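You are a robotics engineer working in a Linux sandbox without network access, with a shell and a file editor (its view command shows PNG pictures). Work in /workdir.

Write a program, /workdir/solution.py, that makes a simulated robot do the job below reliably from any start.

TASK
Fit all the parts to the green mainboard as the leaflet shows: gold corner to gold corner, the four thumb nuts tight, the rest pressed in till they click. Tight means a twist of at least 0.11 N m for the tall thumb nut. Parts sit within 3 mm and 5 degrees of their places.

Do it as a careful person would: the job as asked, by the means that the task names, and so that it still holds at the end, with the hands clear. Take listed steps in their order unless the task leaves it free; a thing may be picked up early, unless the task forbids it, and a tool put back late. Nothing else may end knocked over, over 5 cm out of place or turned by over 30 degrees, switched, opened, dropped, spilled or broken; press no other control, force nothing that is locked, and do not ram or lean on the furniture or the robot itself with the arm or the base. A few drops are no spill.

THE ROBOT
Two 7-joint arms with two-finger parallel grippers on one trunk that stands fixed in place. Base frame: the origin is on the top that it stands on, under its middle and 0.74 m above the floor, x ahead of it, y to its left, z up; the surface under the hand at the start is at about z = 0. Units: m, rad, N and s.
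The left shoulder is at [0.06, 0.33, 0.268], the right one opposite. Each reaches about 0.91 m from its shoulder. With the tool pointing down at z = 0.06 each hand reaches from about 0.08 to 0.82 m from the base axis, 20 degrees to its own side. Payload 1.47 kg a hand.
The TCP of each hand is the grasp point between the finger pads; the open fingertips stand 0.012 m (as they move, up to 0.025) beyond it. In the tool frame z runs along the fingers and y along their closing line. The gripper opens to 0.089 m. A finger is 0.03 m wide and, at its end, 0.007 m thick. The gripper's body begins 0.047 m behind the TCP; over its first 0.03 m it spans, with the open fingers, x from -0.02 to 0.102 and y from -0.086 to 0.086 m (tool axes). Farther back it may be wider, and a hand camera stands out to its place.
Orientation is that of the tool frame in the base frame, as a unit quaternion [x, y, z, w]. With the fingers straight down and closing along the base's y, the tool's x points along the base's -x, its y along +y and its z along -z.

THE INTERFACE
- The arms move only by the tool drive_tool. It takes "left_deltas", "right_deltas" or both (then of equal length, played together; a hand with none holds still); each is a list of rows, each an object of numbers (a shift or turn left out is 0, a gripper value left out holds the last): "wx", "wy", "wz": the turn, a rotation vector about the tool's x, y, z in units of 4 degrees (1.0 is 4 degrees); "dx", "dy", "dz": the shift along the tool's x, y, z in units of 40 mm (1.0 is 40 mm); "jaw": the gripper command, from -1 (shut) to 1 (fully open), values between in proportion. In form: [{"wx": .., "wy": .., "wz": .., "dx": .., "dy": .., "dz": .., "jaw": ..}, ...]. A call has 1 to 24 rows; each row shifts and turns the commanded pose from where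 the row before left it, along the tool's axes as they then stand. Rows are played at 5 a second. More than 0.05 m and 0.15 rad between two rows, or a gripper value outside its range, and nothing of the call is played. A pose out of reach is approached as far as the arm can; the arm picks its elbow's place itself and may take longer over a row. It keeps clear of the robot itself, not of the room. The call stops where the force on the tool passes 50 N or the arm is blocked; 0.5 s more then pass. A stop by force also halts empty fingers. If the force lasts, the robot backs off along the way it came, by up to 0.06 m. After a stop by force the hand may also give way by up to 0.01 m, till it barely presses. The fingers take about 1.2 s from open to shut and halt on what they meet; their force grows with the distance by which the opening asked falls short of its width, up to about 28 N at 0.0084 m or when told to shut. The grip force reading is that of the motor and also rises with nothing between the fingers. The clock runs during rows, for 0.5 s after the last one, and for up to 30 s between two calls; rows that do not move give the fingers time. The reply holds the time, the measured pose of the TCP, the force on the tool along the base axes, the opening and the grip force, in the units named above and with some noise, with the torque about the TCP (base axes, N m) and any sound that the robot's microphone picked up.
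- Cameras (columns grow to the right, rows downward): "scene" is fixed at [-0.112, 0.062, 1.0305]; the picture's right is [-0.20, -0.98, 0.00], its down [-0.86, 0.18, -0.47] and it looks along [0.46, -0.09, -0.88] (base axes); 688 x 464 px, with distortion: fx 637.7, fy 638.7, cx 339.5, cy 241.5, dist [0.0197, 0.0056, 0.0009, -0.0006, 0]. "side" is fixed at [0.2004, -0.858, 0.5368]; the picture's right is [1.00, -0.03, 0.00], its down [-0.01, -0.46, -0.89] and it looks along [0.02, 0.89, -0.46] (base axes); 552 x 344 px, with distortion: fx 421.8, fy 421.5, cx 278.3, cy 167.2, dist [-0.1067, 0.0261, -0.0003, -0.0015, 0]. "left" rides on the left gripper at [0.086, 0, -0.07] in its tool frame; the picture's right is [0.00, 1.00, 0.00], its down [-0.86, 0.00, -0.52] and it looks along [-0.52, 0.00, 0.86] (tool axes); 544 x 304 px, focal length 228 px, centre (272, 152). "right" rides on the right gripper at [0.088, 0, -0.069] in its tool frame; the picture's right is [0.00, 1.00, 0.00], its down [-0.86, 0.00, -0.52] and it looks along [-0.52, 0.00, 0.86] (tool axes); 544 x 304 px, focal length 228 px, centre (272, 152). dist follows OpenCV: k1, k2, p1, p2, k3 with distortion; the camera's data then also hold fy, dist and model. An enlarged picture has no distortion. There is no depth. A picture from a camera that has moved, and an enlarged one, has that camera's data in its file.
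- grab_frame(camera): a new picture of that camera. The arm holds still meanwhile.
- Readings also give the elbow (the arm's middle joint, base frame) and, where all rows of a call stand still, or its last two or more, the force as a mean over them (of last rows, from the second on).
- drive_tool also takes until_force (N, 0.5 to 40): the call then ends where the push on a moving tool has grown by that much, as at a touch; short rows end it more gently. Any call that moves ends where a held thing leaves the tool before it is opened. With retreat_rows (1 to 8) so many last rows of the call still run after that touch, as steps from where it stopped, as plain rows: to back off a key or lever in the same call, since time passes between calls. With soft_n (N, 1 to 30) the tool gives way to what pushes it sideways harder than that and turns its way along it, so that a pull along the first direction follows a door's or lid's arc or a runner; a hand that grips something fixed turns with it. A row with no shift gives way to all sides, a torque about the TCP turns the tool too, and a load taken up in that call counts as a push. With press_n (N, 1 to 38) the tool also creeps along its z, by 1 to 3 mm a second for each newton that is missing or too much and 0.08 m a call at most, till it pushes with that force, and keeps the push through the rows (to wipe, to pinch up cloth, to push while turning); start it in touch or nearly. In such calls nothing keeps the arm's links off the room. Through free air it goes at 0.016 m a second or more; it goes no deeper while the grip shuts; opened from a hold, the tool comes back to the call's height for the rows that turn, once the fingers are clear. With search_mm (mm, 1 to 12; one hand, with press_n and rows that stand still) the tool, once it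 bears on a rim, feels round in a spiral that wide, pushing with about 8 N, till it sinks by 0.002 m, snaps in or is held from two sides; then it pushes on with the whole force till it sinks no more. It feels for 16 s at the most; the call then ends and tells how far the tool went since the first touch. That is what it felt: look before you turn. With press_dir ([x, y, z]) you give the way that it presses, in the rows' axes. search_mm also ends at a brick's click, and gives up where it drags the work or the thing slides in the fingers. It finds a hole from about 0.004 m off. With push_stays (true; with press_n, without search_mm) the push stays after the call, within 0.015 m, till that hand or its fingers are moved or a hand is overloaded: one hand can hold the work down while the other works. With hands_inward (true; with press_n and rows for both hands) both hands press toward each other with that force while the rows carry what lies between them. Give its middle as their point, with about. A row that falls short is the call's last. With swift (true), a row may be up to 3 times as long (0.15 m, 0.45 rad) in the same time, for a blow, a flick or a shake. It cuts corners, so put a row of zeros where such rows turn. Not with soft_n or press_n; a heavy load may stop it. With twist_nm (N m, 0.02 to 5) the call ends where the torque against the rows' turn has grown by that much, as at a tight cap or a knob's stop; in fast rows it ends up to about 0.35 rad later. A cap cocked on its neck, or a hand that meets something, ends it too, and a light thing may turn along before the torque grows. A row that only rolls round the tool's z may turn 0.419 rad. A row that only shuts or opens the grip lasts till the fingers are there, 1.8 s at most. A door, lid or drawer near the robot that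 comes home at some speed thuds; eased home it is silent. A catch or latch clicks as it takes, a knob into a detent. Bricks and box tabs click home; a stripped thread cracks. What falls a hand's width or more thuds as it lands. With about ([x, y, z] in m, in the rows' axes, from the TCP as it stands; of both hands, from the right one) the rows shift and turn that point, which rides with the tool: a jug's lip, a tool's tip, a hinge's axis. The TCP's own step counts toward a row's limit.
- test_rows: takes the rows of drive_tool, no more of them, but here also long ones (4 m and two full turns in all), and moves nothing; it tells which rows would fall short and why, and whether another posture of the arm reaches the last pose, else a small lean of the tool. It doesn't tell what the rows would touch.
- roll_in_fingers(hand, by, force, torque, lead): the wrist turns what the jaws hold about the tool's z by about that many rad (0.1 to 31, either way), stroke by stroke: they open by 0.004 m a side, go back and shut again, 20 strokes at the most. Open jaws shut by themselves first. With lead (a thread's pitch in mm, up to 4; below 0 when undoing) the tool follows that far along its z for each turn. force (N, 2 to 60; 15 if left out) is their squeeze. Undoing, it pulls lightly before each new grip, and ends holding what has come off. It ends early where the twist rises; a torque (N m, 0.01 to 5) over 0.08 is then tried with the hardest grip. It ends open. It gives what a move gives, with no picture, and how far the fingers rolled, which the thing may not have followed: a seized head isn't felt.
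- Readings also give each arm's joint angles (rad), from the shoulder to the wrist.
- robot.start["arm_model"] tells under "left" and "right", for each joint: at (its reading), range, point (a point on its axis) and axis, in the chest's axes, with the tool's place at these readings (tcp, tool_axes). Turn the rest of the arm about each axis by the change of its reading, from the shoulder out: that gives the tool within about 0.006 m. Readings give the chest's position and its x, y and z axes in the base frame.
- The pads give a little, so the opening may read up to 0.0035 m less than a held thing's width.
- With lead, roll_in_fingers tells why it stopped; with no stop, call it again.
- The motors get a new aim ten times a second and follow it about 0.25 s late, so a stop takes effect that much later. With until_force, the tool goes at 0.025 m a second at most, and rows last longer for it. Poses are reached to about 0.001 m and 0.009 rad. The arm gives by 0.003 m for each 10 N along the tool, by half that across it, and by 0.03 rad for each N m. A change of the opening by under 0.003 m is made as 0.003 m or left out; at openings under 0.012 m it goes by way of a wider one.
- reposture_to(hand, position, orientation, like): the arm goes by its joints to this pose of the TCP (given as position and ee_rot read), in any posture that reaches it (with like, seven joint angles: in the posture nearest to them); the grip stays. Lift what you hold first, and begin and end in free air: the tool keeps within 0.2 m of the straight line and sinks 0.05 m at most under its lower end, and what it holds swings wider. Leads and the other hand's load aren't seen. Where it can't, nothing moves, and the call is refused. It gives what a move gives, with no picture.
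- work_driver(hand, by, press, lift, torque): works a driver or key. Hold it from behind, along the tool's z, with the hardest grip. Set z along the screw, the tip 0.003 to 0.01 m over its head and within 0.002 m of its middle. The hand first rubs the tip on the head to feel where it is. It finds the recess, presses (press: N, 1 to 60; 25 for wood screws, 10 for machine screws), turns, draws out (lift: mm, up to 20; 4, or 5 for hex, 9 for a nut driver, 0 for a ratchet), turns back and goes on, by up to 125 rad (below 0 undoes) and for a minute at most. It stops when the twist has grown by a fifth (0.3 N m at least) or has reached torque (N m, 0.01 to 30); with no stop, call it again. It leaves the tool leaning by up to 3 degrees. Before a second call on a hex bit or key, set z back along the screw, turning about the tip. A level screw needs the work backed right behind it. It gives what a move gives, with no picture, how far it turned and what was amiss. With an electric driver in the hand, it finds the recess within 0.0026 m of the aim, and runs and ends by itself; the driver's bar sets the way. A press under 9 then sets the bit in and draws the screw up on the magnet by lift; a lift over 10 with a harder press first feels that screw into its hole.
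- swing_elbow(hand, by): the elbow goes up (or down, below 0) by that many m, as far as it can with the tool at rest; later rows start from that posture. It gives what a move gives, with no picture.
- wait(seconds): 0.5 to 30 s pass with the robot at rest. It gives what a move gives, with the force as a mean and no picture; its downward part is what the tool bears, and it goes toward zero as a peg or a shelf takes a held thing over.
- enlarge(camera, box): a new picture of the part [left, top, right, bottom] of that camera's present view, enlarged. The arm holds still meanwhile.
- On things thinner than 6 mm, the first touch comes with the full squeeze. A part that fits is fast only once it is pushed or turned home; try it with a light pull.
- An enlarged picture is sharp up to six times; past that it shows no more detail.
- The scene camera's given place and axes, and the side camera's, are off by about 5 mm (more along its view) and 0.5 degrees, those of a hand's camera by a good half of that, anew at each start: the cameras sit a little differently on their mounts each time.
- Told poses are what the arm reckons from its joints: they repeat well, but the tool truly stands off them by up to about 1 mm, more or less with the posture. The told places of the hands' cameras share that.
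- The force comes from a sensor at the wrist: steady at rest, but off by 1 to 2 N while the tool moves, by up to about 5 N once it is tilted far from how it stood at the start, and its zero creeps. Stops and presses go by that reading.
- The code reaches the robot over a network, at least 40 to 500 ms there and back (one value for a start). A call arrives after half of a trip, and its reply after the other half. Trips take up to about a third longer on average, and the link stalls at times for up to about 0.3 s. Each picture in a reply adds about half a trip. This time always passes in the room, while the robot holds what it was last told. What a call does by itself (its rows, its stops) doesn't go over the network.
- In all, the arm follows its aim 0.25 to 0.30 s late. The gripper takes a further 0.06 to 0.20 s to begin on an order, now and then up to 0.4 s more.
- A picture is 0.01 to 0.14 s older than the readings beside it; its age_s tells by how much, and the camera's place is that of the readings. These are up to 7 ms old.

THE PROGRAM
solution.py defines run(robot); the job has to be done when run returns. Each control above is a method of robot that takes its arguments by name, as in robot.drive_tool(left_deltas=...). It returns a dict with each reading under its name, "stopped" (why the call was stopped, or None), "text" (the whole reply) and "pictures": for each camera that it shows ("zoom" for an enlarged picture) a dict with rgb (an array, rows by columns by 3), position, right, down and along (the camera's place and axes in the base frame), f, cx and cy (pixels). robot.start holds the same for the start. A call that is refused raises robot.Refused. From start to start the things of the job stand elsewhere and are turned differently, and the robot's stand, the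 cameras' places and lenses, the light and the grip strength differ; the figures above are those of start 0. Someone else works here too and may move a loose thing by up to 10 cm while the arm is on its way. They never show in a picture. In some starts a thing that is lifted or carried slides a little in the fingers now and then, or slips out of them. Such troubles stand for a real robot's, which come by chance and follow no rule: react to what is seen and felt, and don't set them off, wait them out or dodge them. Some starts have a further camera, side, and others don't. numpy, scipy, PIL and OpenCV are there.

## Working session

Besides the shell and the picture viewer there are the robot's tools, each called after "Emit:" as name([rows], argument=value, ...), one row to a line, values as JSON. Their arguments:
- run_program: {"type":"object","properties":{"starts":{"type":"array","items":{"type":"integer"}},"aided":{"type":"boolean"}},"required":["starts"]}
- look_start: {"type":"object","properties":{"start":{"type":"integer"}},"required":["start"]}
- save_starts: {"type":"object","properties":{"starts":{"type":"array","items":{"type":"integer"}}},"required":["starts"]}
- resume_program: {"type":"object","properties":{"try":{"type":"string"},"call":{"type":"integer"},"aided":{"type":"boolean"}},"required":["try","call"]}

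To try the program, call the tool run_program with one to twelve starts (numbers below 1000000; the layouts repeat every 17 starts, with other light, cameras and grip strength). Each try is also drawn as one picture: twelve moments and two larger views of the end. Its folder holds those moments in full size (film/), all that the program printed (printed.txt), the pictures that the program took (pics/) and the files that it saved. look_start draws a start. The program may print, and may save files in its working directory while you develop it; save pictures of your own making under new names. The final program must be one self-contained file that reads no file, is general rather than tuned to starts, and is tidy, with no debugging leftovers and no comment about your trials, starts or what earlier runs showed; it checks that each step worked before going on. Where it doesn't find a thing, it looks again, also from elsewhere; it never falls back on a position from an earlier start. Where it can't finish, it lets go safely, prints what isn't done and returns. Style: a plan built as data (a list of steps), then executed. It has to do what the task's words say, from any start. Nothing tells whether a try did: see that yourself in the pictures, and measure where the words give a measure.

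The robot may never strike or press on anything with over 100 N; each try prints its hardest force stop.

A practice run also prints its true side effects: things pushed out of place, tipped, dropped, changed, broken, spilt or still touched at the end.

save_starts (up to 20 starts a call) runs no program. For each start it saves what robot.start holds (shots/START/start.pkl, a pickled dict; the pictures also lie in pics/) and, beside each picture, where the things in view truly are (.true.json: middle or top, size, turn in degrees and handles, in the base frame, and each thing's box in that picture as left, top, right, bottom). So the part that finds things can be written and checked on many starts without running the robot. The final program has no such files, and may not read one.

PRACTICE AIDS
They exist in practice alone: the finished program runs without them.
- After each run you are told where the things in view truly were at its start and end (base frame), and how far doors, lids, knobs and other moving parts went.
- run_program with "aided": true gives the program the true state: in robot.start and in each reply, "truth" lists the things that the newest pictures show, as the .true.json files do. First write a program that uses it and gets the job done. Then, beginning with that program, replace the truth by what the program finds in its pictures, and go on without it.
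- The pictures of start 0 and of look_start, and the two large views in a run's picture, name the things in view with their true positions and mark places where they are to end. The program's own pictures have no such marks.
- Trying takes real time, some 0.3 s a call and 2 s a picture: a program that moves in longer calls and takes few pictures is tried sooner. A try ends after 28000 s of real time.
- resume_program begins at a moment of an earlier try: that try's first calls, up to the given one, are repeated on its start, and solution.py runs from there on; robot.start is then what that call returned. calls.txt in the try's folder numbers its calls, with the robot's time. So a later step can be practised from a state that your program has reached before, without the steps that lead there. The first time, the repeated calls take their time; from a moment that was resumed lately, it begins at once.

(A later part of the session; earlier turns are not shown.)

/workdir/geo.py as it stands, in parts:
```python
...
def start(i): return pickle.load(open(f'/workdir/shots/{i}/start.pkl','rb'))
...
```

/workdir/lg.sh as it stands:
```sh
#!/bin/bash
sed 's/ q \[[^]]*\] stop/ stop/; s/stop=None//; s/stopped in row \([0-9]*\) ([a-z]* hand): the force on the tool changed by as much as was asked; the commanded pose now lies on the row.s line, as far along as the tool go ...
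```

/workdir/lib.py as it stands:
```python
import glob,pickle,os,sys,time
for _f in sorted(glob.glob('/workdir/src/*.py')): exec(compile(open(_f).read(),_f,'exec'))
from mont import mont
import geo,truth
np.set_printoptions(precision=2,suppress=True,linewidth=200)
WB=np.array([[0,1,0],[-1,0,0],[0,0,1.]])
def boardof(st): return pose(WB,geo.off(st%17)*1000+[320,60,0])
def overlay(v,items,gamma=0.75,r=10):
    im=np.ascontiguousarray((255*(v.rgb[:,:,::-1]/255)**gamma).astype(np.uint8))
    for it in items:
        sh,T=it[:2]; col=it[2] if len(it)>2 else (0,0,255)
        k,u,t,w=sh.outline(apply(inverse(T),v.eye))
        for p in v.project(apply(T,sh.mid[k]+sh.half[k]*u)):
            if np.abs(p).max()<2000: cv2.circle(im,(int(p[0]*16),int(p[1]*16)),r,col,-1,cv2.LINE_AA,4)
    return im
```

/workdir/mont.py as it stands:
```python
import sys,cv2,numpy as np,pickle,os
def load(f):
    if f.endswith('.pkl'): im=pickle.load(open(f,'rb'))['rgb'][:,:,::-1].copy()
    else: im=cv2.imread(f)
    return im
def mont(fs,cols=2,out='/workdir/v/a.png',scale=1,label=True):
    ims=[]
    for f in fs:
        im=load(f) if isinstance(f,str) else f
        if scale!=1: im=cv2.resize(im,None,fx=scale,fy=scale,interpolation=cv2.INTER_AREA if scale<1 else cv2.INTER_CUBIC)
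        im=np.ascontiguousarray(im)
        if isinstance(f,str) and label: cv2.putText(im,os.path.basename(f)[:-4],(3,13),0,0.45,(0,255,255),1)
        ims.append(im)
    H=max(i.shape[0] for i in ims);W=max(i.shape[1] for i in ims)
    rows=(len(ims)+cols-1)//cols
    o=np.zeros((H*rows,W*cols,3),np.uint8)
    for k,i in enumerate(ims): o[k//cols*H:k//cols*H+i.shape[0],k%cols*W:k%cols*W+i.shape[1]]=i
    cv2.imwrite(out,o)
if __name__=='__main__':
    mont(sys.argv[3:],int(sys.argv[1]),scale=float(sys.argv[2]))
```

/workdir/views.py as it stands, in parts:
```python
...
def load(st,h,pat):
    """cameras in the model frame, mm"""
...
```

View /workdir/v/a.png

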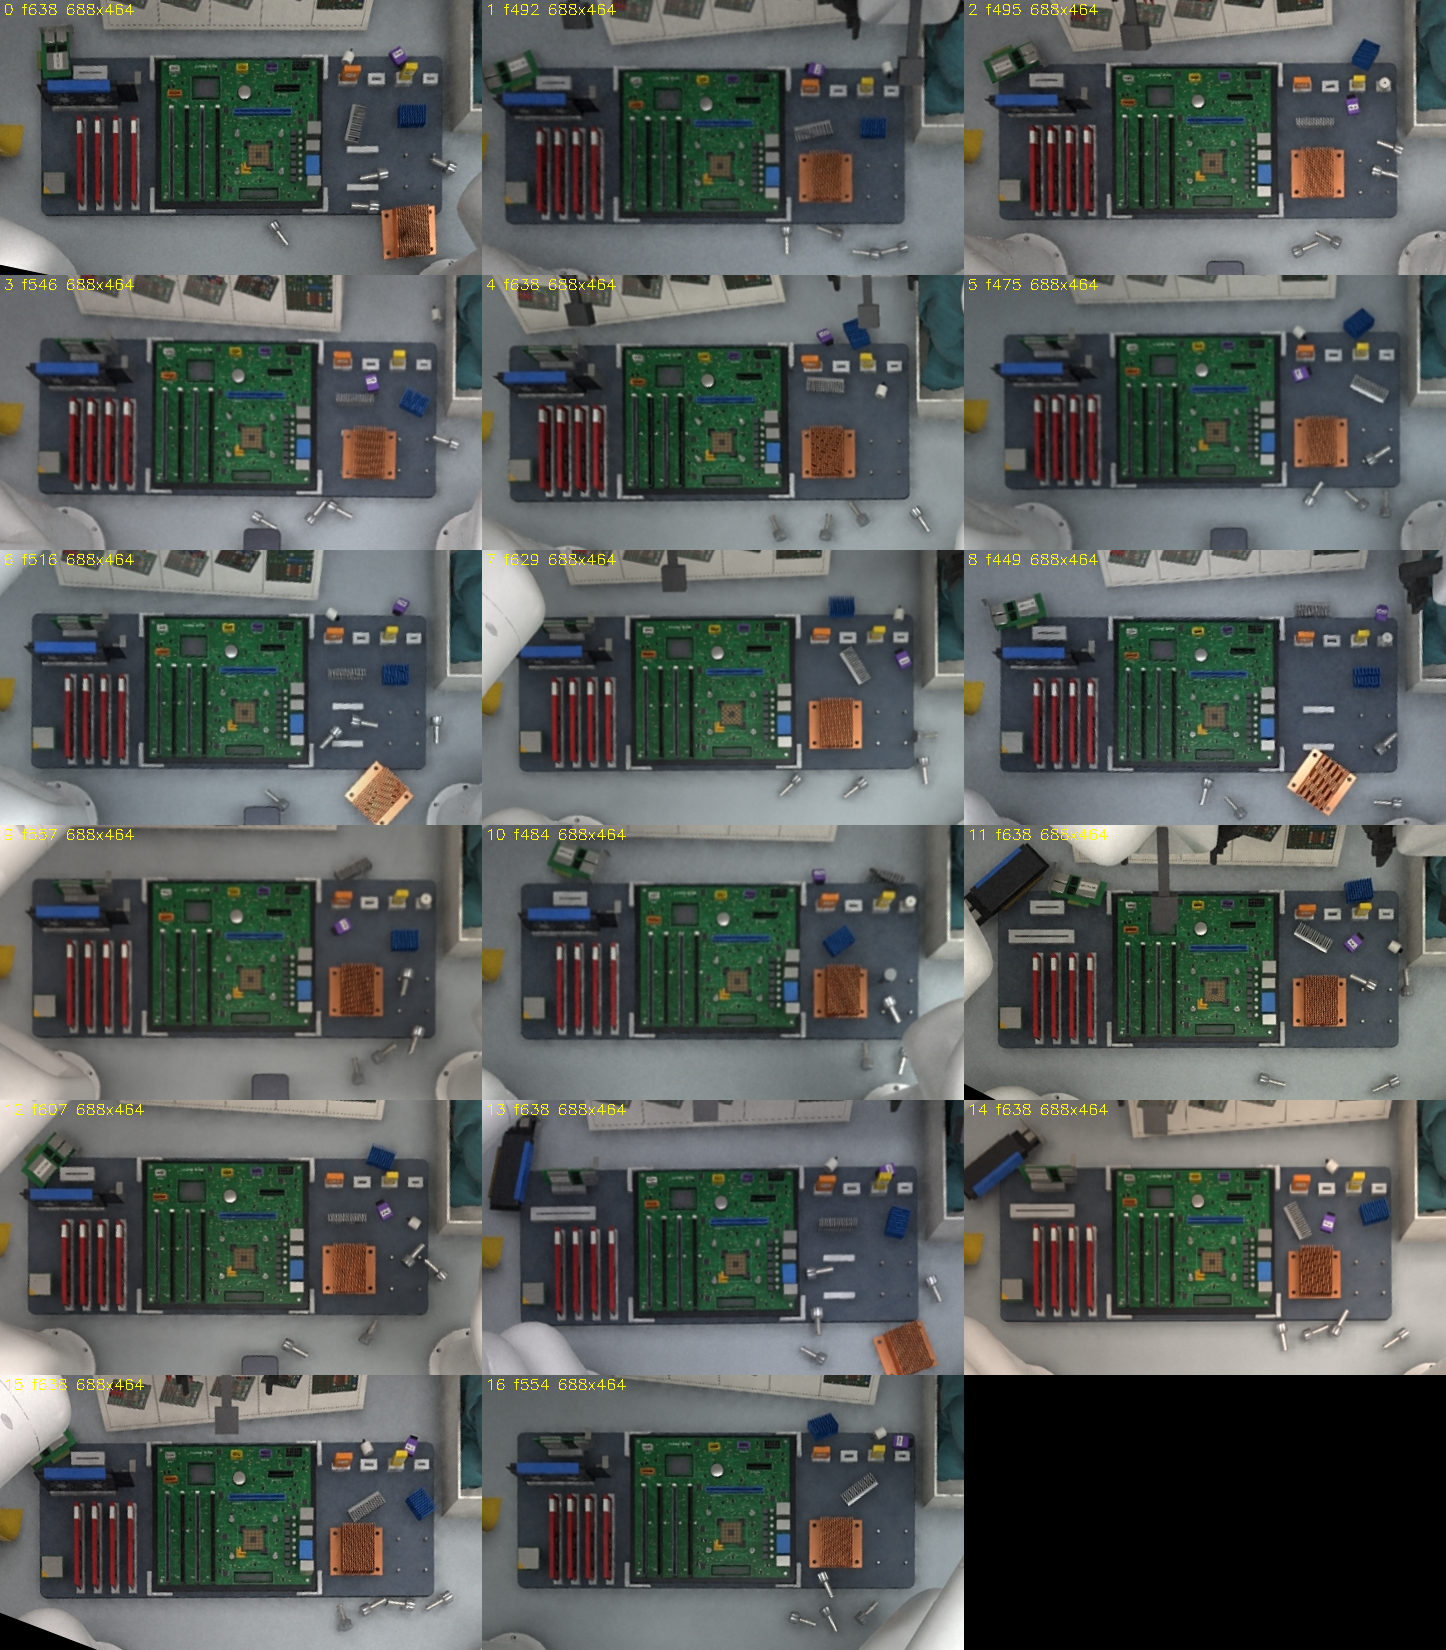

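```bash
cd /workdir; ls runs; cat dev/e2.py; ./lg.sh runs/009_start*/log.txt 2>/dev/null | head -0; for d in runs/009_*; do echo $d; done; ./lg.sh $(ls -d runs/009_* | head -1)/log.txt | cut -c1-260 | head -60
```

```text
002_start14
003_start14
004_start14
005_start14
006_start0
006_start1
006_start14
006_start6
007_start1
007_start10
007_start11
007_start13
007_start14
007_start3
008_start14
009_start1
009_start10
009_start14
009_start16
009_start3
010_start10
def plug(e,h,name,src,dst,top,w,yaw,zs,zd,mode,depth=14,open_=None,off=(0,0)):
    log('=====',name,mode,off)
    open_=open_ or w+14
    g=top-depth+tip(w)
    e.jaw(h,open_)
    if not e.repo(h,e.tool(*src,zs+g+70,yaw)): return
    e.go(h,e.tool(*src,zs+g,yaw),step=10,still=2)
    e.jaw(h,0)
    e.go(h,e.tool(*src,zs+g+70,yaw),step=12,still=1)
    if not e.repo(h,e.tool(*dst,zd+g+60,yaw)): return
    dst=np.add(dst,off)
    e.go(h,e.tool(*dst,zd+g+12,yaw),step=12,still=2)
    log('  seated tcp z',zd+g)
    e.go(h,e.tool(*dst,zd+g-4,yaw),step=2,until_force=3,tag='touch')
    if mode=='soft':
        for f in (6,12,18,24): e.call(h,'press',6,press_n=f,soft_n=1.5)
    if mode=='search':
        e.call(h,'press',6,press_n=22,search_mm=3)
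    if mode=='plain':
        for f in (6,9,12,15,18,21,24): e.call(h,'press',5,press_n=f)
    if mode=='light':
        e.call(h,'press',5,press_n=5)
    if mode=='until':
        e.go(h,e.pose(h)@shift(0,0,24),step=1.5,until_force=22,tag='push')
    e.jaw(h,open_); e.text()
    P=e.pose(h); e.go(h,e.cmd[h]@shift(0,0,-35),still=2); log('  commanded was deeper by',(inverse(P)@e.pose(h))[:3,3]+[0,0,35])
    e.jaw(h,0)
    e.repo(h,e.tool(*(dst-off),zd+top+25+15,yaw))
    log('  seated top tcp z',zd+top+tip(0))
    e.go(h,e.tool(*(dst-off),zd+top+25-3,yaw),step=2,until_force=3,tag='toptouch')
    for f in (10,20,32): e.call(h,'toppress',5,press_n=f)
    e.go(h,e.cmd[h]@shift(0,0,-60),still=2)
    e.repo(h,e.tool(*dst,140,yaw))
    if mode=='light' or off!=(0,0): e.zoom(h,apply(e.W,(*dst,35)),80,name+'_done')
def run(robot):
    e=Ex(robot,origin(robot)); k=tuple(e.W[:2,3]); log(k)
    mode={(320,60):'soft',(320,110):'search',(320,10):'plain',(270,60):'light',(320,-40):'until'}[k]
    e.repo('right',pose(None,(300,-350,250))@turn(X,180))
    plug(e,'left','stick',(-161.6,-48.5),(-33,-38),32,6.6,90,12,29,mode,depth=12,open_=18)
    plug(e,'left','stick',(-189.6,-48.5),(-57,-38),32,6.6,90,12,29,mode,depth=12,open_=18,off=(2.5,0) if mode=='search' else (0,0))
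    e.repo('left',pose(None,(300,420,250))@turn(X,180))
    plug(e,'right','boot',(173.7,84.7),(-100,56),39,9,180,11,29,mode,off=(2,2) if mode=='search' else (0,0))
    plug(e,'right','key',(261.8,84.9),(5,94),46,9,180,11,29,mode)
runs/009_start1
runs/009_start10
runs/009_start14
runs/009_start16
runs/009_start3
(np.float64(320.0), np.float64(110.0))
[3.6] repo r at [459.7 -20.7 249.5] err [-0.7 0.3 -0.5] [-0.11 -0.11 -0.11] F [-0.1 -0.2 0.2] Tq [0.02 -0.01 0.01] w 88.8 g 0.1 
===== stick search (0, 0)
[5.7] jaw 18 l at [-72. 105.7 294.2] F [0. 0.1 0.2] Tq [-0.01 -0.01 0.] w 17.7 g 0.1 
[10.1] repo l at [-161.8 -48.9 126.9] err [-0.4 0.2 0.2] [0. -0.11 0.] F [0. 0. 0.1] Tq [0. -0.01 0.01] w 17.7 g 0.0 
[12.9] go l at [-161.5 -48.8 56.8] err [-0.3 -0.1 0.1] [0. -0.11 0.] F [0. 0. -0.1] Tq [0. -0.01 0.] w 17.7 g 0.0 
[14.6] jaw 0 l at [-161.5 -48.7 56.8] F [0.2 0.1 0.] Tq [0. 0. 0.] w 6.9 g 27.8 
[16.4] go l at [-161.9 -48.2 113.1] err [0.3 0.3 -13.6] [0. -0.23 0.] F [0.1 -0.1 -0.1] Tq [0.01 0.01 -0.01] w 0.0 g 22.8 stop=stopped in row 5 (left hand): the held thing left the tool; the commanded pose is now the measured one
 TEXT  | stopped in row 5 (left hand): the held thing left the tool; the commanded pose is now the measured one
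[18.3] repo l at [-32.6 -37.9 133.8] err [0.1 -0.4 0.1] [0.11 -0.11 -0.11] F [0.1 0. 0.] Tq [0. 0.01 -0.01] w 0.0 g 23.4 
[20.4] go l at [-33.1 -38.2 85.3] err [-0.2 0.1 -0.4] [0. -0.11 0.] F [0.1 0.1 0.] Tq [-0.02 0. 0.] w 0.0 g 22.4 
 seated tcp z 73.70383898777123
[22.9] touch l at [-33.4 -37.8 70.] err [0.2 0.4 0.3] [0. -0.11 0.] F [0.1 0. 0.] Tq [-0.01 0. 0.01] w 0.0 g 22.6 
[41.1] press {'press_n': 22, 'search_mm': 3} l at [-35.7 -36.2 59.1] F [-3.7 1.7 7.9] Tq [0. 0.08 0.] w 0.0 g 23.2 
 TEXT  | the left tool went since the first touch: [0.0019, 0.0024, 0.0]
[43.0] jaw 18 l at [-35.9 -36.3 58.9] F [-0.1 0.3 -0.1] Tq [-0.03 -0.02 0.] w 17.9 g 0.0 
[44.8] go l at [-35.7 -35.8 93.4] err [2.2 2.7 -11.3] [0. -0. 0.] F [0. 0.1 -0.1] Tq [0. 0. -0.02] w 17.9 g 0.1 
 commanded was deeper by [0.5 0.13 0.5]
[46.3] jaw 0 l at [-35.7 -35.8 93.3] F [0. 0.1 -0.2] Tq [-0.02 -0.01 -0.01] w 0.0 g 22.6 
[47.5] repo l at [-32.5 -38.4 101.] err [-0.4 -0.5 0.] [0. -0.11 0.] F [0.1 0.2 -0.2] Tq [-0.03 0. 0.] w 0.0 g 23.1 
 seated top tcp z 85.25863986500215
[50.3] toptouch l at [-33. -38.3 82.8] err [-0.3 0. -0.2] [0.11 -0. 0.] F [-0.1 0.2 0.] Tq [-0.03 -0.01 -0.01] w 0.0 g 23.4 
[52.2] toppress {'press_n': 10} l at [-33. -38. 61.7] F [0. 0.1 0.1] Tq [0. -0.01 0.] w 0.0 g 22.7 
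[54.1] toppress {'press_n': 20} l at [-32.9 -37.8 59.] F [-5.9 5.2 17.8] Tq [0.04 0.1 0.] w 0.0 g 22.0 
[56.1] toppress {'press_n': 32} l at [-32.8 -37.7 58.9] F [-10.8 9.1 31.4] Tq [0.15 0.13 -0.02] w 0.0 g 22.2 
[57.8] go l at [-33. -37.9 108.] err [0.1 0. -35.] [0. -0. 0.] F [0.1 0.2 -0.1] Tq [-0.03 0.03 -0.01] w 0.0 g 22.5 
[59.1] repo l at [-33.2 -38.2 140.2] err [-0.2 0.2 0.2] [0. -0.11 0.] F [-0.1 0.4 -0.2] Tq [-0.05 -0.02 -0.01] w 0.0 g 22.7 
===== stick search (2.5, 0)
[60.7] jaw 18 l at [-33.1 -38. 140.1] F [-0.1 0.3 -0.2] Tq [-0.04 -0.02 -0.01] w 17.9 g 0.1 
[62.4] repo l at [-189.6 -48.8 127.2] err [-0.3 -0. 0.5] [-0.11 -0.11 0.] F [-0.4 0.1 0.] Tq [-0.01 -0.07 0.] w 17.9 g 0.0 
[65.2] go l at [-189.4 -49.1 56.9] err [-0.6 -0.2 0.2] [0. -0. 0.] F [0. 0.1 0.] Tq [-0.01 0. 0.] w 17.9 g 0.0 
[66.9] jaw 0 l at [-189.4 -49. 56.9] F [0.1 0.4 -0.1] Tq [-0.06 0.01 0.] w 6.9 g 28.1 
[69.2] go l at [-189.7 -48.8 127.] err [-0.3 0.1 0.3] [0. -0. 0.] F [0.1 0.3 -0.5] Tq [-0.05 0.02 -0.01] w 6.9 g 28.1 
[71.0] repo l at [-56.6 -38.1 133.3] err [-0.1 -0.4 -0.4] [0. -0. 0.] F [0. 0.5 -0.6] Tq [-0.07 -0.02 -0.01] w 6.9 g 27.9 
[73.4] go l at [-54.9 -38.2 85.7] err [-0.2 0.4 -0.] [0. -0. 0.] F [0.1 0.2 -0.3] Tq [-0.04 0.01 0.01] w 6.9 g 28.4 
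 seated tcp z 73.70383898777123
[75.5] touch l at [-55.1 -37.8 78.4] err [0.2 0.6 8.7] [0. -0. 0.] F [0. 0.3 -0.4] Tq [-0.04 -0.02 -0.01] w 6.9 g 27.8 stop=TOUCH
[79.8] press {'press_n': 22, 'search_mm': 3} l at [-55.8 -38.5 73.9] F [0.5 0.5 0.7] Tq [-0.07 0.02 0.] w 6.9 g 27.8 stop=stopped in row 6 (left hand): it sank and bears again, or is held from two sides; the commanded pose is now the measured one
 TEXT  | the left tool went since the first touch: [-0.001, 0.0012, -0.0042] | heard: snap | stopped in row 6 (left hand): it sank and bears again, or is held from two sides; the commanded pose is now the measured one
[81.4] jaw 18 l at [-55.8 -38.5 73.8] F [0.1 0.4 0.] Tq [-0.05 0.01 -0.01] w 17.9 g 0.1 
[83.1] go l at [-55.8 -38.6 109.] err [-0.8 0.7 -4.4] [0.57 0.23 0.11] F [0.3 0.4 -0.2] Tq [-0.05 0.02 0.] w 17.9 g 0.1 
 commanded was deeper by [-0.24 -0.35 -0.2]
[84.7] jaw 0 l at [-55.8 -38.6 108.9] F [0.3 0.2 -0.1] Tq [-0.02 0.03 0.] w 0.0 g 22.9 
[85.9] repo l at [-56.8 -37.8 100.9] err [0.2 -0.2 -0.1] [0.11 0.11 0.11] F [0. 0.3 -0.1] Tq [-0.04 -0.01 0.] w 0.0 g 23.2 
 seated top tcp z 85.25863986500215
[88.7] toptouch l at [-57. -37.6 85.5] err [0.4 0. 2.5] [0.11 -0. 0.11] F [0. 0.3 0.7] Tq [-0.03 0.01 -0.01] w 0.0 g 22.6 stop=TOUCH
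[90.7] toppress {'press_n': 10} l at [-56.9 -37.5 85.4] F [-3.2 3. 8.7] Tq [-0.02 0.11 0.] w 0.0 g 22.4 
[92.6] toppress {'press_n': 20} l at [-56.8 -37.4 85.3] F [-7.8 6.1 19.8] Tq [0.06 0.18 -0.01] w 0.0 g 21.6 
[94.6] toppress {'press_n': 32} l at [-56.7 -37.3 85.2] F [-12. 9.5 30.8] Tq [0.09 0.25 -0.01] w 0.0 g 21.8 
[96.5] go l at [-57.4 -38.3 134.2] err [-0.7 0.52 -11.3] [0. 0. 0.] F [0.1 0.1 0.1] Tq [-0.02 0.01 -0.01] w 0.0 g 22.5 
[97.7] repo l at [-54.9 -37.8 139.8] err [0.2 0.4 -0.2] [0.11 -0. 0.11] F [-0.1 0.5 -0.2] Tq [-0.06 -0.02 -0.01] w 0.0 g 23.0 
[100.5] repo l at [-309.8 -19.6 250.5] err [0.4 -0.2 0.5] [0. -0.11 0.11] F [0. 0.2 0.2] Tq [-0.02 -0.01 0.] w 0.0 g 23.0 
===== boot search (2, 2)
[102.6] jaw 23 r at [459.6 -20.5 249.6] F [-0.2 0. -0.1] Tq [-0.01 -0.02 0.01] w 22.3 g 0.1 
[104.9] repo r at [173.5 84.7 131.] err [0. 0.2 0.18] [-0.08 0.24 0.] F [0. 0.3 -0.2] Tq [-0.04 0.01 0.01] w 22.3 g 0.2 
[107.6] go r at [173.7 84.5 61.1] err [-0.2 -0. 0.28] [0. 0.16 -0.08] F [-0.1 -0.1 0.] Tq [0.01 -0.01 0.] w 22.3 g 0.1 
[109.4] jaw 0 r at [173.7 84.5 61.1] F [0. 0. 0.1] Tq [0.01 0. 0.] w 9.2 g 27.9 
[111.7] go r at [173.4 84.4 131.3] err [-0.3 0.3 0.48] [0. 0.16 -0.08] F [0.1 0. -0.4] Tq [-0.01 0.02 0.01] w 9.2 g 27.8 
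[113.8] repo r at [-100.7 55.9 138.7] err [-0.1 0.7 -0.12] [0. 0. -0.16] F [0.2 0. -0.6] Tq [-0.01 0.04 0.] w 9.2 g 27.7 
[116.2] go r at [-97.9 57.9 90.9] err [-0.1 -0.1 0.08] [0. 0. 0.] F [-0.1 0.1 -0.2] Tq [-0.01 -0.01 0.] w 9.2 g 27.7 
```

```bash
cd /workdir; for s in 14 10; do ./lg.sh runs/009_start$s/log.txt | sed 's/Tq \[[^]]*\]//' | cut -c1-200 | grep -E "=====|touch|press|push|deeper|seated|TEXT" | head -34; done
```

```text
===== stick soft (0, 0)
 seated tcp z 73.70383898777123
[23.9] touch l at [-32.6 -37.9 75.1] err [0.1 -0.4 5.4] [-0.23 0.23 0.11] F [0.1 -0.6 0.4]  w 6.8 g 26.6 stop=TOUCH
[26.2] press {'press_n': 6, 'soft_n': 1.5} l at [-32.3 -37.9 75.] F [0.1 0.8 4.5]  w 6.8 g 26.8 
[28.5] press {'press_n': 12, 'soft_n': 1.5} l at [-32.3 -37.9 74.9] F [-0.6 0.5 10.4]  w 6.8 g 26.3 
[30.7] press {'press_n': 18, 'soft_n': 1.5} l at [-32.4 -38.3 73.8] F [-0.7 0.6 16.1]  w 6.8 g 26.2 
 TEXT  | heard: snap
[33.0] press {'press_n': 24, 'soft_n': 1.5} l at [-32.4 -38.3 73.8] F [0.3 2.5 24.3]  w 6.8 g 27.2 
 commanded was deeper by [-4.39 -4.07 11.58]
 seated top tcp z 85.25863986500215
[42.9] toptouch l at [-32.7 -37.9 85.4] err [0.1 -0.3 2.4] [0.23 -0. 0.23] F [-0.3 0.6 0.9]  w 0.0 g 21.8 stop=TOUCH
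[45.1] toppress {'press_n': 10} l at [-32.5 -37.7 85.3] F [-3.1 0.8 7.7]  w 0.0 g 21.3 
[47.2] toppress {'press_n': 20} l at [-32.4 -37.6 85.2] F [-7.1 5.1 20.1]  w 0.0 g 21.3 
[49.3] toppress {'press_n': 32} l at [-32.2 -37.5 85.2] F [-11.2 9. 31.1]  w 0.0 g 21.0 
===== stick soft (0, 0)
 seated tcp z 73.70383898777123
[69.3] touch l at [-56.6 -37.8 77.6] err [0.2 -0.4 7.9] [0.11 -0. 0.11] F [-0.2 -0.2 0.6]  w 6.8 g 27.5 stop=TOUCH
[71.5] press {'press_n': 6, 'soft_n': 1.5} l at [-56.4 -38.3 74.9] F [-2.4 0.9 6.2]  w 6.8 g 26.7 
[73.8] press {'press_n': 12, 'soft_n': 1.5} l at [-56.4 -38.5 74.8] F [-0.9 -0.1 10.9]  w 6.8 g 26.9 
[76.1] press {'press_n': 18, 'soft_n': 1.5} l at [-56.1 -38.9 73.9] F [-0.9 0.2 17.1]  w 6.8 g 26.5 
 TEXT  | heard: snap
[78.3] press {'press_n': 24, 'soft_n': 1.5} l at [-56.1 -38.9 73.8] F [0.9 0.9 22.4]  w 6.8 g 27.0 
 commanded was deeper by [-3.94 -2.48 11.48]
 seated top tcp z 85.25863986500215
[88.3] toptouch l at [-56.4 -38.1 85.4] err [-0.1 -0.6 2.4] [0.11 0. 0.23] F [-0.2 0.5 1.]  w 0.0 g 21.9 stop=TOUCH
[90.3] toppress {'press_n': 10} l at [-56.4 -38. 85.3] F [-2.9 0.6 7.7]  w 0.0 g 21.2 
[92.4] toppress {'press_n': 20} l at [-56.3 -38. 85.3] F [-6.9 4.1 18.3]  w 0.0 g 20.9 
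[94.5] toppress {'press_n': 32} l at [-56.1 -37.9 85.2] F [-11.1 8.5 32.]  w 0.0 g 20.7 
===== boot soft (0, 0)
 seated tcp z 78.81559996935178
[118.6] touch r at [-99.5 56.5 86.] err [0.5 -0.5 11.18] [-0.32 0. -0.16] F [0.1 -1.2 -0.3]  w 8.8 g 26.4 stop=TOUCH
[120.8] press {'press_n': 6, 'soft_n': 1.5} r at [-99.3 56.5 84.4] F [-0.1 -2.5 4.6]  w 8.8 g 26.7 
[123.1] press {'press_n': 12, 'soft_n': 1.5} r at [-98.8 56.3 82.] F [0.4 -1.1 9.3]  w 8.8 g 27.2 
[125.3] press {'press_n': 18, 'soft_n': 1.5} r at [-98.9 56.3 77.8] F [-0.7 -3.2 16.9]  w 8.8 g 27.2 
===== stick until (0, 0)
 seated tcp z 73.70383898777123
[21.5] touch l at [-32.6 -38.3 74.9] err [-0.3 -0.4 5.2] [-0.11 0. 0.] F [0.1 -0.1 0.6]  w 6.7 g 27.3 stop=TOUCH
[23.7] push l at [-32.5 -38.8 73.7] err [-0.5 -0.05 22.8] [0. 0. 0.] F [1.3 0.1 -2.7]  w 6.7 g 27.9 stop=TOUCH
 TEXT  | heard: snap | TOUCH
 commanded was deeper by [-0.2 -0.33 -0.5]
 seated top tcp z 85.25863986500215
[31.9] toptouch l at [-33. -38.3 85.] err [-0.3 0. 2.] [-0.11 0. 0.] F [0.3 0. 0.2]  w 0.0 g 22.2 stop=TOUCH
[33.6] toppress {'press_n': 10} l at [-32.9 -38.2 84.9] F [-2.5 4. 9.7]  w 0.0 g 21.8 
[35.3] toppress {'press_n': 20} l at [-32.8 -38.2 84.9] F [-5.2 8. 19.3]  w 0.0 g 22.1 
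[37.0] toppress {'press_n': 32} l at [-32.7 -38.1 84.8] F [-8.6 12.9 30.6]  w 0.0 g 21.6 
===== stick until (0, 0)
 seated tcp z 73.70383898777123
[53.3] touch l at [-56.4 -38.4 74.9] err [-0.4 -0.6 5.2] [-0.11 0. 0.11] F [0. -0.3 -0.2]  w 6.7 g 27.8 stop=TOUCH
[55.6] push l at [-56.5 -38.5 73.6] err [-0.1 0.15 22.7] [0. 0. 0.] F [0.4 -0.7 -2.6]  w 6.7 g 28.3 stop=TOUCH
 TEXT  | heard: snap | TOUCH
 commanded was deeper by [0.26 0.97 0.9]
 seated top tcp z 85.25863986500215
[63.2] toptouch l at [-56.7 -37.5 84.8] err [0.5 -0.3 1.8] [-0.11 0. 0.11] F [0.5 0.6 0.3]  w 0.0 g 23.0 stop=TOUCH
[64.9] toppress {'press_n': 10} l at [-56.7 -37.5 84.8] F [-0.4 3.8 8.8]  w 0.0 g 22.0 
[66.5] toppress {'press_n': 20} l at [-56.6 -37.5 84.7] F [-3.3 7.9 18.6]  w 0.0 g 22.2 
[68.2] toppress {'press_n': 32} l at [-56.5 -37.4 84.6] F [-6.9 12.4 30.4]  w 0.0 g 22.2 
===== boot until (0, 0)
 seated tcp z 78.81559996935178
[89.5] touch r at [-99.5 56.4 88.6] err [0.4 -0.5 13.78] [-0.08 -0.08 0.16] F [-0.6 -0.9 -0.6]  w 8.7 g 28.0 stop=TOUCH
[92.8] push r at [-99. 56.4 80.5] err [-0.03 -0.47 15.9] [0.08 -0.08 0.] F [0. -1.1 1.5]  w 8.7 g 28.0 stop=TOUCH
 TEXT  | heard: snap | TOUCH
 commanded was deeper by [-0.2 0.2 0.1]
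 seated top tcp z 92.25863986500215
[100.7] toptouch r at [-100.2 56.1 92.4] err [0.1 0.2 2.4] [-0.08 -0.08 0.16] F [0.3 -0.1 0.5]  w 0.0 g 22.0 stop=TOUCH
[102.4] toppress {'press_n': 10} r at [-100.3 57.4 92.3] F [-1.5 -3.9 10.7]  w 0.0 g 22.4 
[104.1] toppress {'press_n': 20} r at [-100.7 59.2 92.2] F [-1.8 -7.3 19.3]  w 0.0 g 22.1 
[105.8] toppress {'press_n': 32} r at [-101. 63. 92.2] F [-1.2 -11. 32.]  w 0.0 g 22.6 
===== key until (0, 0)
```

```bash
cd /workdir; cat dev/e3.py | head -50; ./lg.sh runs/010_start10/log.txt | sed 's/Tq \[[^]]*\]//' | cut -c1-220 | tail -32
```

```text
def unload(e,h):
    e.call(h,'unload',6,press_n=1,soft_n=1); e.cmd[h]=e.pose(h)
def run(robot):
    e=Ex(robot,origin(robot)); h='right'
    e.repo('left',pose(None,(300,420,250))@turn(X,180))
    g=29-14+tip(50)
    e.jaw(h,64); e.repo(h,e.tool(197.5,-55.5,13+g+70,90)); e.go(h,e.tool(197.5,-55.5,13+g,90),step=10,still=2); e.jaw(h,0)
    e.go(h,e.tool(197.5,-55.5,13+g+70,90),step=12); e.repo(h,e.tool(31,-40,39.7+g+60,90)); e.go(h,e.tool(31,-40,39.7+g+18,90),step=10,still=2)
    e.go(h,e.tool(31,-40,39.7+g-8,90),step=2,until_force=3,tag='touch'); log('seated',39.7+g)
    e.call(h,'press',6,press_n=10,soft_n=1.5); unload(e,h); e.jaw(h,64); e.go(h,e.cmd[h]@shift(0,0,-60),still=2); e.truth('copper',(31,-40))
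    e.jaw(h,34); e.repo(h,e.tool(265.5,-35,130,90)); e.go(h,e.tool(265.5,-35,65,90),step=10,still=2); e.jaw(h,0); e.go(h,e.tool(265.5,-35,140,90),step=10,still=2)
    e.zoom(h,apply(e.pose(h),(0,0,35)),90,'held')
    N=pose(None,(330,-130,140))@turn(X,45)   # nut frame: axis leans to -y (toward the right hand)
    Bg=pose(np.stack([-Y,-X,-Z],1),(0,0,55))
    Ag=pose(np.stack([-Z,X,-Y],1),(0,17,10))
    log(np.linalg.det(Bg[:3,:3]),np.linalg.det(Ag[:3,:3]))
    e.repo(h,N@Bg); e.jaw('left',26)
    e.repo('left',N@Ag@shift(0,0,-60))
    N=e.pose(h)@inverse(Bg)
    e.zoom('left',apply(N,(0,0,21)),120,'lookA')
    for d in (40,20,10,0): e.go('left',N@Ag@shift(0,0,-d),step=8,still=2)
    e.zoom('left',apply(N,(0,0,21)),90,'A'); e.zoom('right',apply(N,(0,0,21)),90,'B'); e.zoom('scene',apply(N,(0,0,21)),300,'S'); e.zoom('side',apply(N,(0,0,21)),400,'S')
    e.jaw('left',0); e.text(); e.state(h,'other'); e.jaw(h,34); e.text(); e.state('left','other')
    e.go(h,e.cmd[h]@shift(0,0,-60),step=10,still=2); e.zoom('right',apply(N,(0,0,21)),90,'B2')
    N=e.pose('left')@inverse(Ag)
    e.go(h,N@Bg,step=8,still=2); e.jaw(h,0); e.state('left','other'); e.jaw('left',26); e.go('left',e.cmd['left']@shift(0,0,-60),step=10)
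    e.repo('left',pose(None,(300,420,250))@turn(X,180))
    e.zoom(h,apply(e.pose(h),(0,0,35)),90,'held')
    S=(65,-11)
    e.repo(h,e.tool(*S,150,90)); e.go(h,e.tool(*S,114,90),step=10,still=2); e.zoom(h,apply(e.W,(*S,55)),70,'over')
    e.go(h,e.tool(*S,92,90),step=2,until_force=3,tag='touch'); e.zoom(h,apply(e.W,(*S,55)),70,'touch')
    e.call(h,'press',6,press_n=5,soft_n=1.5); unload(e,h); e.truth('nut',S)
    for i in range(5):
        e.last=robot.roll_in_fingers(hand=h,by=float(6.28 if i==0 else 25),torque=0.16,lead=1.0); e.state(h,'roll'); e.text(); e.truth('nut',S)
        if i==0: log({k:v for k,v in e.last.items() if k not in ('text','truth') and not k.startswith(('left_','right_'))})
        e.zoom(h,apply(e.W,(*S,55)),70,'rolled')
    e.repo(h,e.tool(*S,170,90))
[54.6] jaw 34 r at [128.9 10.3 178.8] F [0.4 0. -0.4]  w 33.6 g 0.1 
[54.6] other l at [85.3 10.2 158.3] F [1.8 1.2 0.5]  w 10.9 g 27.7 
[57.1] go r at [171.6 10.1 221.] err [0.1 -0.28 -0.32] [-0.18 -0.11 0.04] F [0.2 0.1 -0.4]  w 33.6 g 0.1 
[60.0] go r at [129.4 10.2 178.] err [0.14 -0.29 -0.16] [-0.1 -0.04 0.19] F [0.3 0. -0.3]  w 33.6 g 0.1 
[61.4] jaw 0 r at [129.4 10.2 178.] F [-0.2 -0.1 -0.2]  w 19.9 g 27.9 
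[61.4] other l at [85.3 10.4 158.3] F [2.3 1.1 0.4]  w 10.9 g 27.4 
[62.7] jaw 26 l at [85.3 10.4 158.3] F [1.8 1.2 0.5]  w 25.5 g 0.0 
[64.8] go l at [42.4 9.9 201.] err [-0.38 0.25 -0.11] [0.06 -0.15 0.] F [1.9 1.1 0.1]  w 25.5 g 0.1 
[67.5] repo l at [-459.8 -21. 250.] err [-1. -0.2 0.] [-0.11 -0.11 -0.23] F [0.6 -0.4 -0.2]  w 25.5 g 0.0 
[69.6] repo r at [64.8 -11.2 149.7] err [-0.2 0.2 -0.3] [-0.11 -0.11 0.11] F [-0.2 0.3 -0.1]  w 19.9 g 27.5 
[71.5] go r at [64.8 -10.8 113.9] err [0.2 0.2 -0.1] [0. -0. 0.] F [0.1 0. -0.2]  w 19.9 g 27.9 
[73.8] touch r at [65.8 -10.9 102.3] err [0.1 -0.8 10.3] [-0.11 0. 0.] F [0. -0.2 0.1]  w 19.9 g 28.3 stop=TOUCH
[76.0] press {'press_n': 5, 'soft_n': 1.5} r at [65.8 -11. 102.3] F [1.1 -0.5 3.4]  w 19.9 g 27.7 
[77.8] unload {'press_n': 1, 'soft_n': 1} r at [65.8 -10.9 102.3] F [-0.4 0.2 3.1]  w 19.9 g 27.8 
 TRUTH [66. -11. 68.] {'name': 'tall thumb nut', 'centre': [0.309, -0.106, 0.068], 'size': [0.02, 0.02, 0.042], 'yaw': -91.0, 'tilt': 0, 'foot_top_z': [0.047, 0.089]}
[105.9] roll r at [65.9 -11.5 100.9] F [0.2 0.2 -0.1]  w 29.7 g 0.1 
 TEXT fingers rolled: 6.283 | strokes: 4
 TRUTH [66. -11. 68.] {'name': 'tall thumb nut', 'centre': [0.309, -0.106, 0.068], 'size': [0.02, 0.02, 0.042], 'yaw': -90.0, 'tilt': 0, 'foot_top_z': [0.047, 0.089]}
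{'stopped': None, 'clock': 105.9, 'chest position': [0.0001, 0.0001, 0.2679], 'chest axes': [[1.0, 0.0, 0.0], [0.0, 1.0, 0.0], [0.0, 0.0, 1.0]], 'fingers rolled': 6.283, 'strokes': 4, 'pictures': {}}
[170.7] roll r at [66.2 -11.2 97.1] F [0.1 0.1 0.2]  w 29.7 g 0.0 
 TEXT fingers rolled: 18.5 | strokes: 7
 TRUTH [66. -11. 65.] {'name': 'tall thumb nut', 'centre': [0.309, -0.106, 0.065], 'size': [0.02, 0.02, 0.042], 'yaw': -71.0, 'tilt': 0, 'foot_top_z': [0.044, 0.086]}
[237.8] roll r at [65.9 -11.4 95.] F [0. 0.1 0.]  w 30.5 g 0.0 stop=the twist at the wrist rose to the torque asked for
 TEXT fingers rolled: 13.02 | strokes: 7 | stopped: the twist at the wrist rose to the torque asked for
 TRUTH [66. -11. 64.] {'name': 'tall thumb nut', 'centre': [0.309, -0.106, 0.064], 'size': [0.02, 0.02, 0.042], 'yaw': -115.0, 'tilt': 0, 'foot_top_z': [0.043, 0.085]}
[250.7] roll r at [65.9 -11.5 94.8] F [0.1 0.1 -0.1]  w 29.1 g 0.1 stop=the twist at the wrist rose to the torque asked for
 TEXT fingers rolled: 0.017 | strokes: 2 | stopped: the twist at the wrist rose to the torque asked for
 TRUTH [66. -11. 64.] {'name': 'tall thumb nut', 'centre': [0.309, -0.106, 0.064], 'size': [0.02, 0.02, 0.042], 'yaw': -121.0, 'tilt': 0, 'foot_top_z': [0.043, 0.085]}
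[262.6] roll r at [65.9 -11.3 94.6] F [0. 0. -0.2]  w 29.1 g 0.1 stop=the twist at the wrist rose to the torque asked for
 TEXT fingers rolled: 0.017 | strokes: 2 | stopped: the twist at the wrist rose to the torque asked for
 TRUTH [66. -11. 64.] {'name': 'tall thumb nut', 'centre': [0.309, -0.106, 0.064], 'size': [0.02, 0.02, 0.042], 'yaw': -124.0, 'tilt': 0, 'foot_top_z': [0.043, 0.085]}
[264.4] repo r at [64.9 -10.7 170.2] err [0.3 0.1 0.2] [0. -0.34 0.11] F [-0.1 -0.1 -0.5]  w 29.1 g 0.0 
```

```bash
cd /workdir; python3 mont.py 2 1 shots/8/pics/000_scene.png shots/1/pics/000_scene.png shots/5/pics/000_scene.png shots/12/pics/000_scene.png shots/8/pics/000_side.png shots/12/pics/000_side.png; ls shots/8/pics
```

```text
000_left.json
000_left.png
000_left.true.json
000_right.json
000_right.png
000_right.true.json
000_scene.json
000_scene.png
000_scene.true.json
000_side.json
000_side.png
000_side.true.json
```

View /workdir/v/a.png

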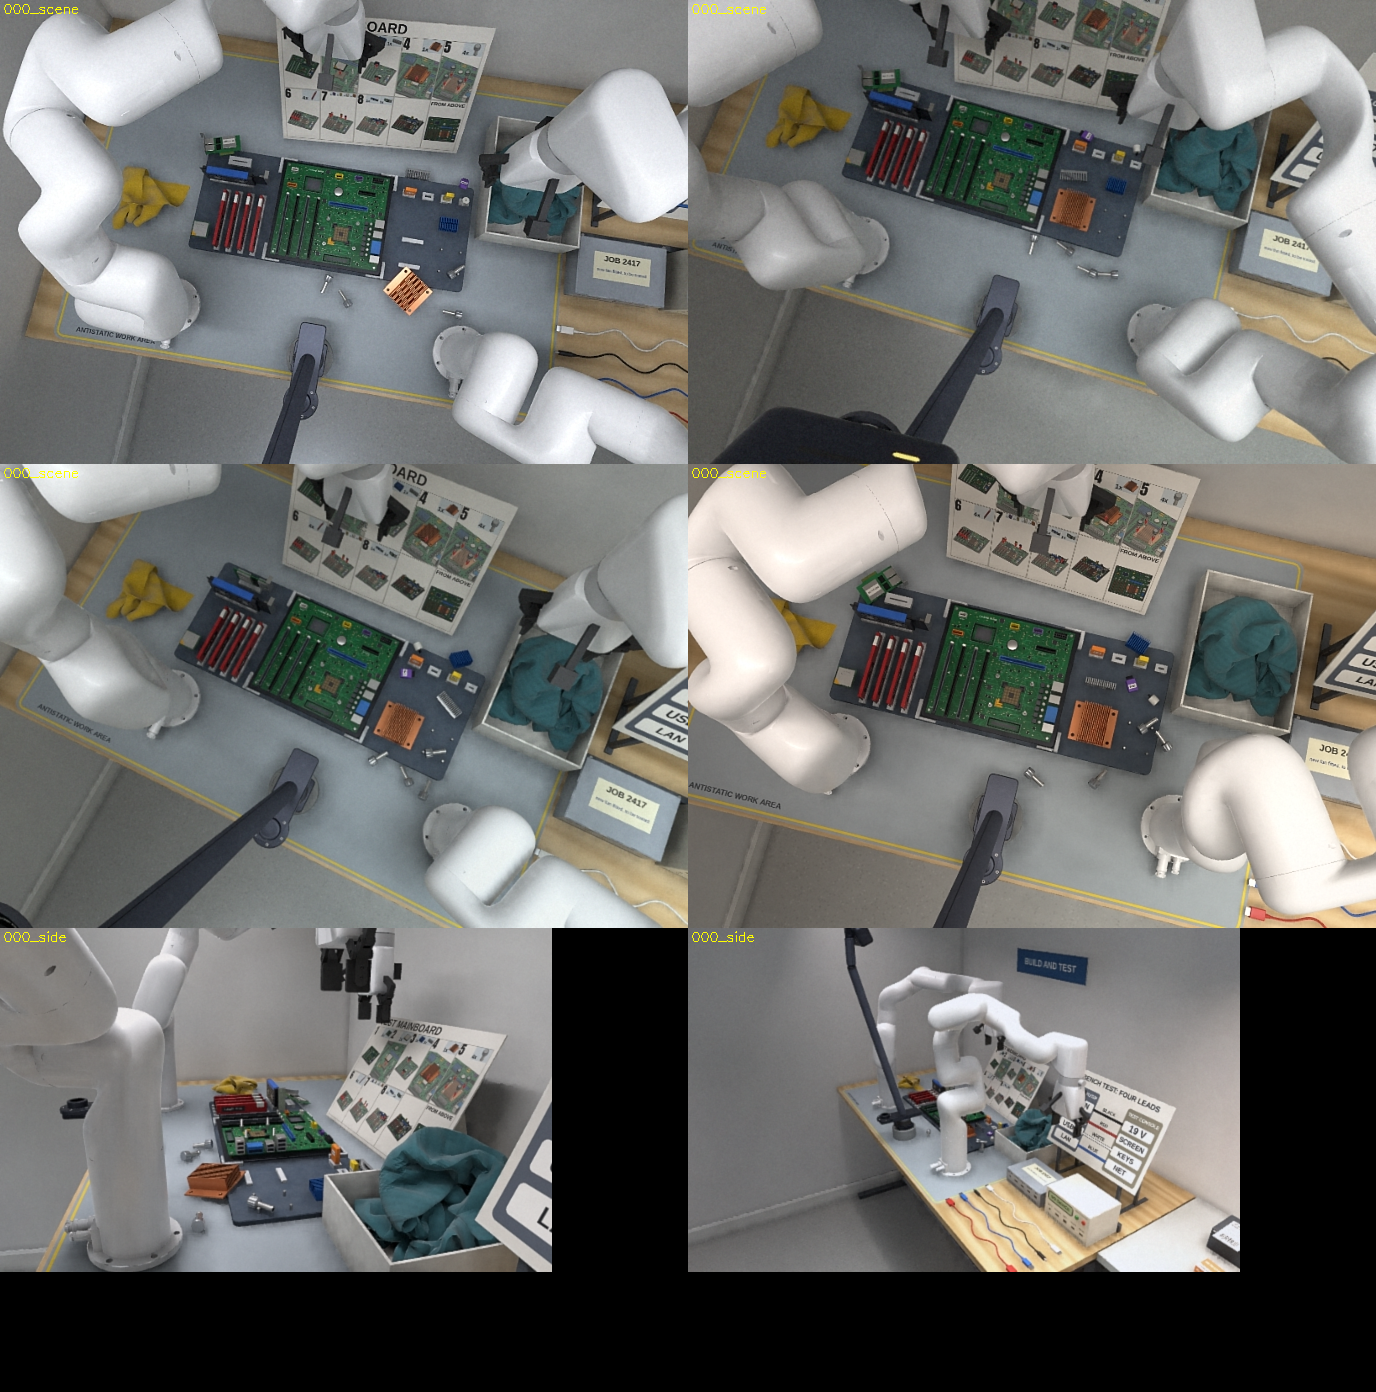

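```bash
cd /workdir; python3 - <<'E'
import pickle,glob
f=sorted(glob.glob('runs/010_start10/*.pkl'))
for g in f[1:7]:
    c=pickle.load(open(g,'rb')); print(g,{k:(v.shape if k=='rgb' else v) for k,v in c.items() if k not in('truth','tool')})
s=pickle.load(open('shots/3/start.pkl','rb'))
print({k:v for k,v in s['pictures']['left'].items() if k!='rgb'}); print(s['left_position'],s['left_ee_rot'])
print({k:v for k,v in s['pictures']['scene'].items() if k!='rgb'})
E
cat t_balls.py; cat runs/010_start10/calls.txt | head -5
```

```text
runs/010_start10/02_lookA.pkl {'position': array([0.3296, 0.0286, 0.1892]), 'right': array([ 1.e+00, -3.e-03, -8.e-04]), 'down': array([ 0.    , -0.2382,  0.9712]), 'along': array([-0.0031, -0.9712, -0.2382]), 'f': 799.9, 'cx': 267.6, 'cy': 115.0, 'age_s': 0.024, 'rgb': (304, 544, 3)}
runs/010_start10/03_A.pkl {'position': array([ 0.3298, -0.0133,  0.1468]), 'right': array([ 1.    , -0.0036, -0.    ]), 'down': array([-8.000e-04, -2.381e-01,  9.712e-01]), 'along': array([-0.0035, -0.9712, -0.2381]), 'f': 753.8, 'cx': 270.7, 'cy': -86.9, 'age_s': 0.044, 'rgb': (304, 544, 3)}
runs/010_start10/04_B.pkl {'position': array([ 0.3307, -0.2786,  0.1671]), 'right': array([-1.0e+00, -9.0e-04,  1.1e-03]), 'down': array([8.000e-04, 2.436e-01, 9.699e-01]), 'along': array([-0.0012,  0.9699, -0.2436]), 'f': 810.0, 'cx': 272.0, 'cy': 25.9, 'age_s': 0.025, 'rgb': (304, 544, 3)}
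runs/010_start10/05_S.pkl {'position': array([-0.019 ,  0.0275,  1.0006]), 'right': array([-0.3515, -0.9362,  0.    ]), 'down': array([-0.8807,  0.3307, -0.339 ]), 'along': array([ 0.3174, -0.1192, -0.9408]), 'f': 2106.2, 'cx': 256.1, 'cy': 406.0, 'age_s': 0.057, 'rgb': (459, 688, 3)}
runs/010_start10/06_S.pkl {'position': array([ 0.125 , -0.9438,  0.3925]), 'right': array([ 0.9531, -0.3025,  0.    ]), 'down': array([-0.0906, -0.2853, -0.9541]), 'along': array([ 0.2887,  0.9094, -0.2993]), 'f': 1171.5, 'cx': 339.8, 'cy': 200.3, 'age_s': 0.067, 'rgb': (347, 552, 3)}
runs/010_start10/07_B2.pkl {'position': array([ 0.3302, -0.3213,  0.2093]), 'right': array([-1.0e+00,  1.1e-03, -5.0e-04]), 'down': array([-2.000e-04,  2.433e-01,  9.700e-01]), 'along': array([ 0.0011,  0.97  , -0.2433]), 'f': 1122.0, 'cx': 272.5, 'cy': 210.5, 'age_s': 0.046, 'rgb': (304, 544, 3)}
{'position': array([0.2976, 0.0721, 0.4216]), 'right': array([-8.e-04,  1.e+00,  4.e-04]), 'down': array([8.545e-01, 5.000e-04, 5.194e-01]), 'along': array([ 5.194e-01,  8.000e-04, -8.545e-01]), 'f': 228.1, 'cx': 272.0, 'cy': 152.0, 'age_s': 0.043}
[0.385, 0.0728, 0.3518] [0.0, 1.0, 0.0, 0.0]
{'position': array([-0.1022, -0.1349,  1.0393]), 'right': array([ 0.3944, -0.9189,  0.    ]), 'down': array([-0.8645, -0.3711, -0.3389]), 'along': array([ 0.3114,  0.1337, -0.9408]), 'f': 546.4, 'cx': 339.5, 'cy': 241.5, 'fy': 547.3, 'dist': array([ 0.0197,  0.0056,  0.0009, -0.0006,  0.    ]), 'model': 'radial', 'age_s': 0.023}
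from lib import *
ims=[]
for st in (0,7):
  s=geo.start(st)
  for cam in ('scene','side'):
    c=s['pictures'][cam]; k=1.0 if cam=='scene' else 1.25; im=cv2.resize(np.ascontiguousarray(c['rgb'][:,:,::-1]),None,fx=k,fy=k)
    for h in SIDES:
        F=link_poses(h,np.array(s[h+'_joint angles']))
        B=[(apply(F[int(b[0])],b[1:4]),b[4]) for b in ARM_BALLS]
        for p,r in B:
            u=geo.project(c,p/1000)*k; z=(p/1000-c['position'])@c['along']
            if np.abs(u).max()<1500: cv2.circle(im,(int(u[0]),int(u[1])),int(k*c['f']*r/1000/z),(0,0,255),1)
        for u in geo.project(c,apply(F[6],gripper(89).wire)/1000)*k:
            if np.abs(u).max()<1500: cv2.circle(im,(int(u[0]),int(u[1])),0,(0,255,0),-1)
    ims.append(im)
mont(ims,2)
print(len(gripper(20).wire),len(gripper(20).balls),len(BOARD.wire),len(MAT.wire),len(BOARD.solids))
1 3.1 s reposture_to
2 4.6 s drive_tool
3 7.8 s reposture_to
4 10.3 s drive_tool
5 12.3 s drive_tool
```

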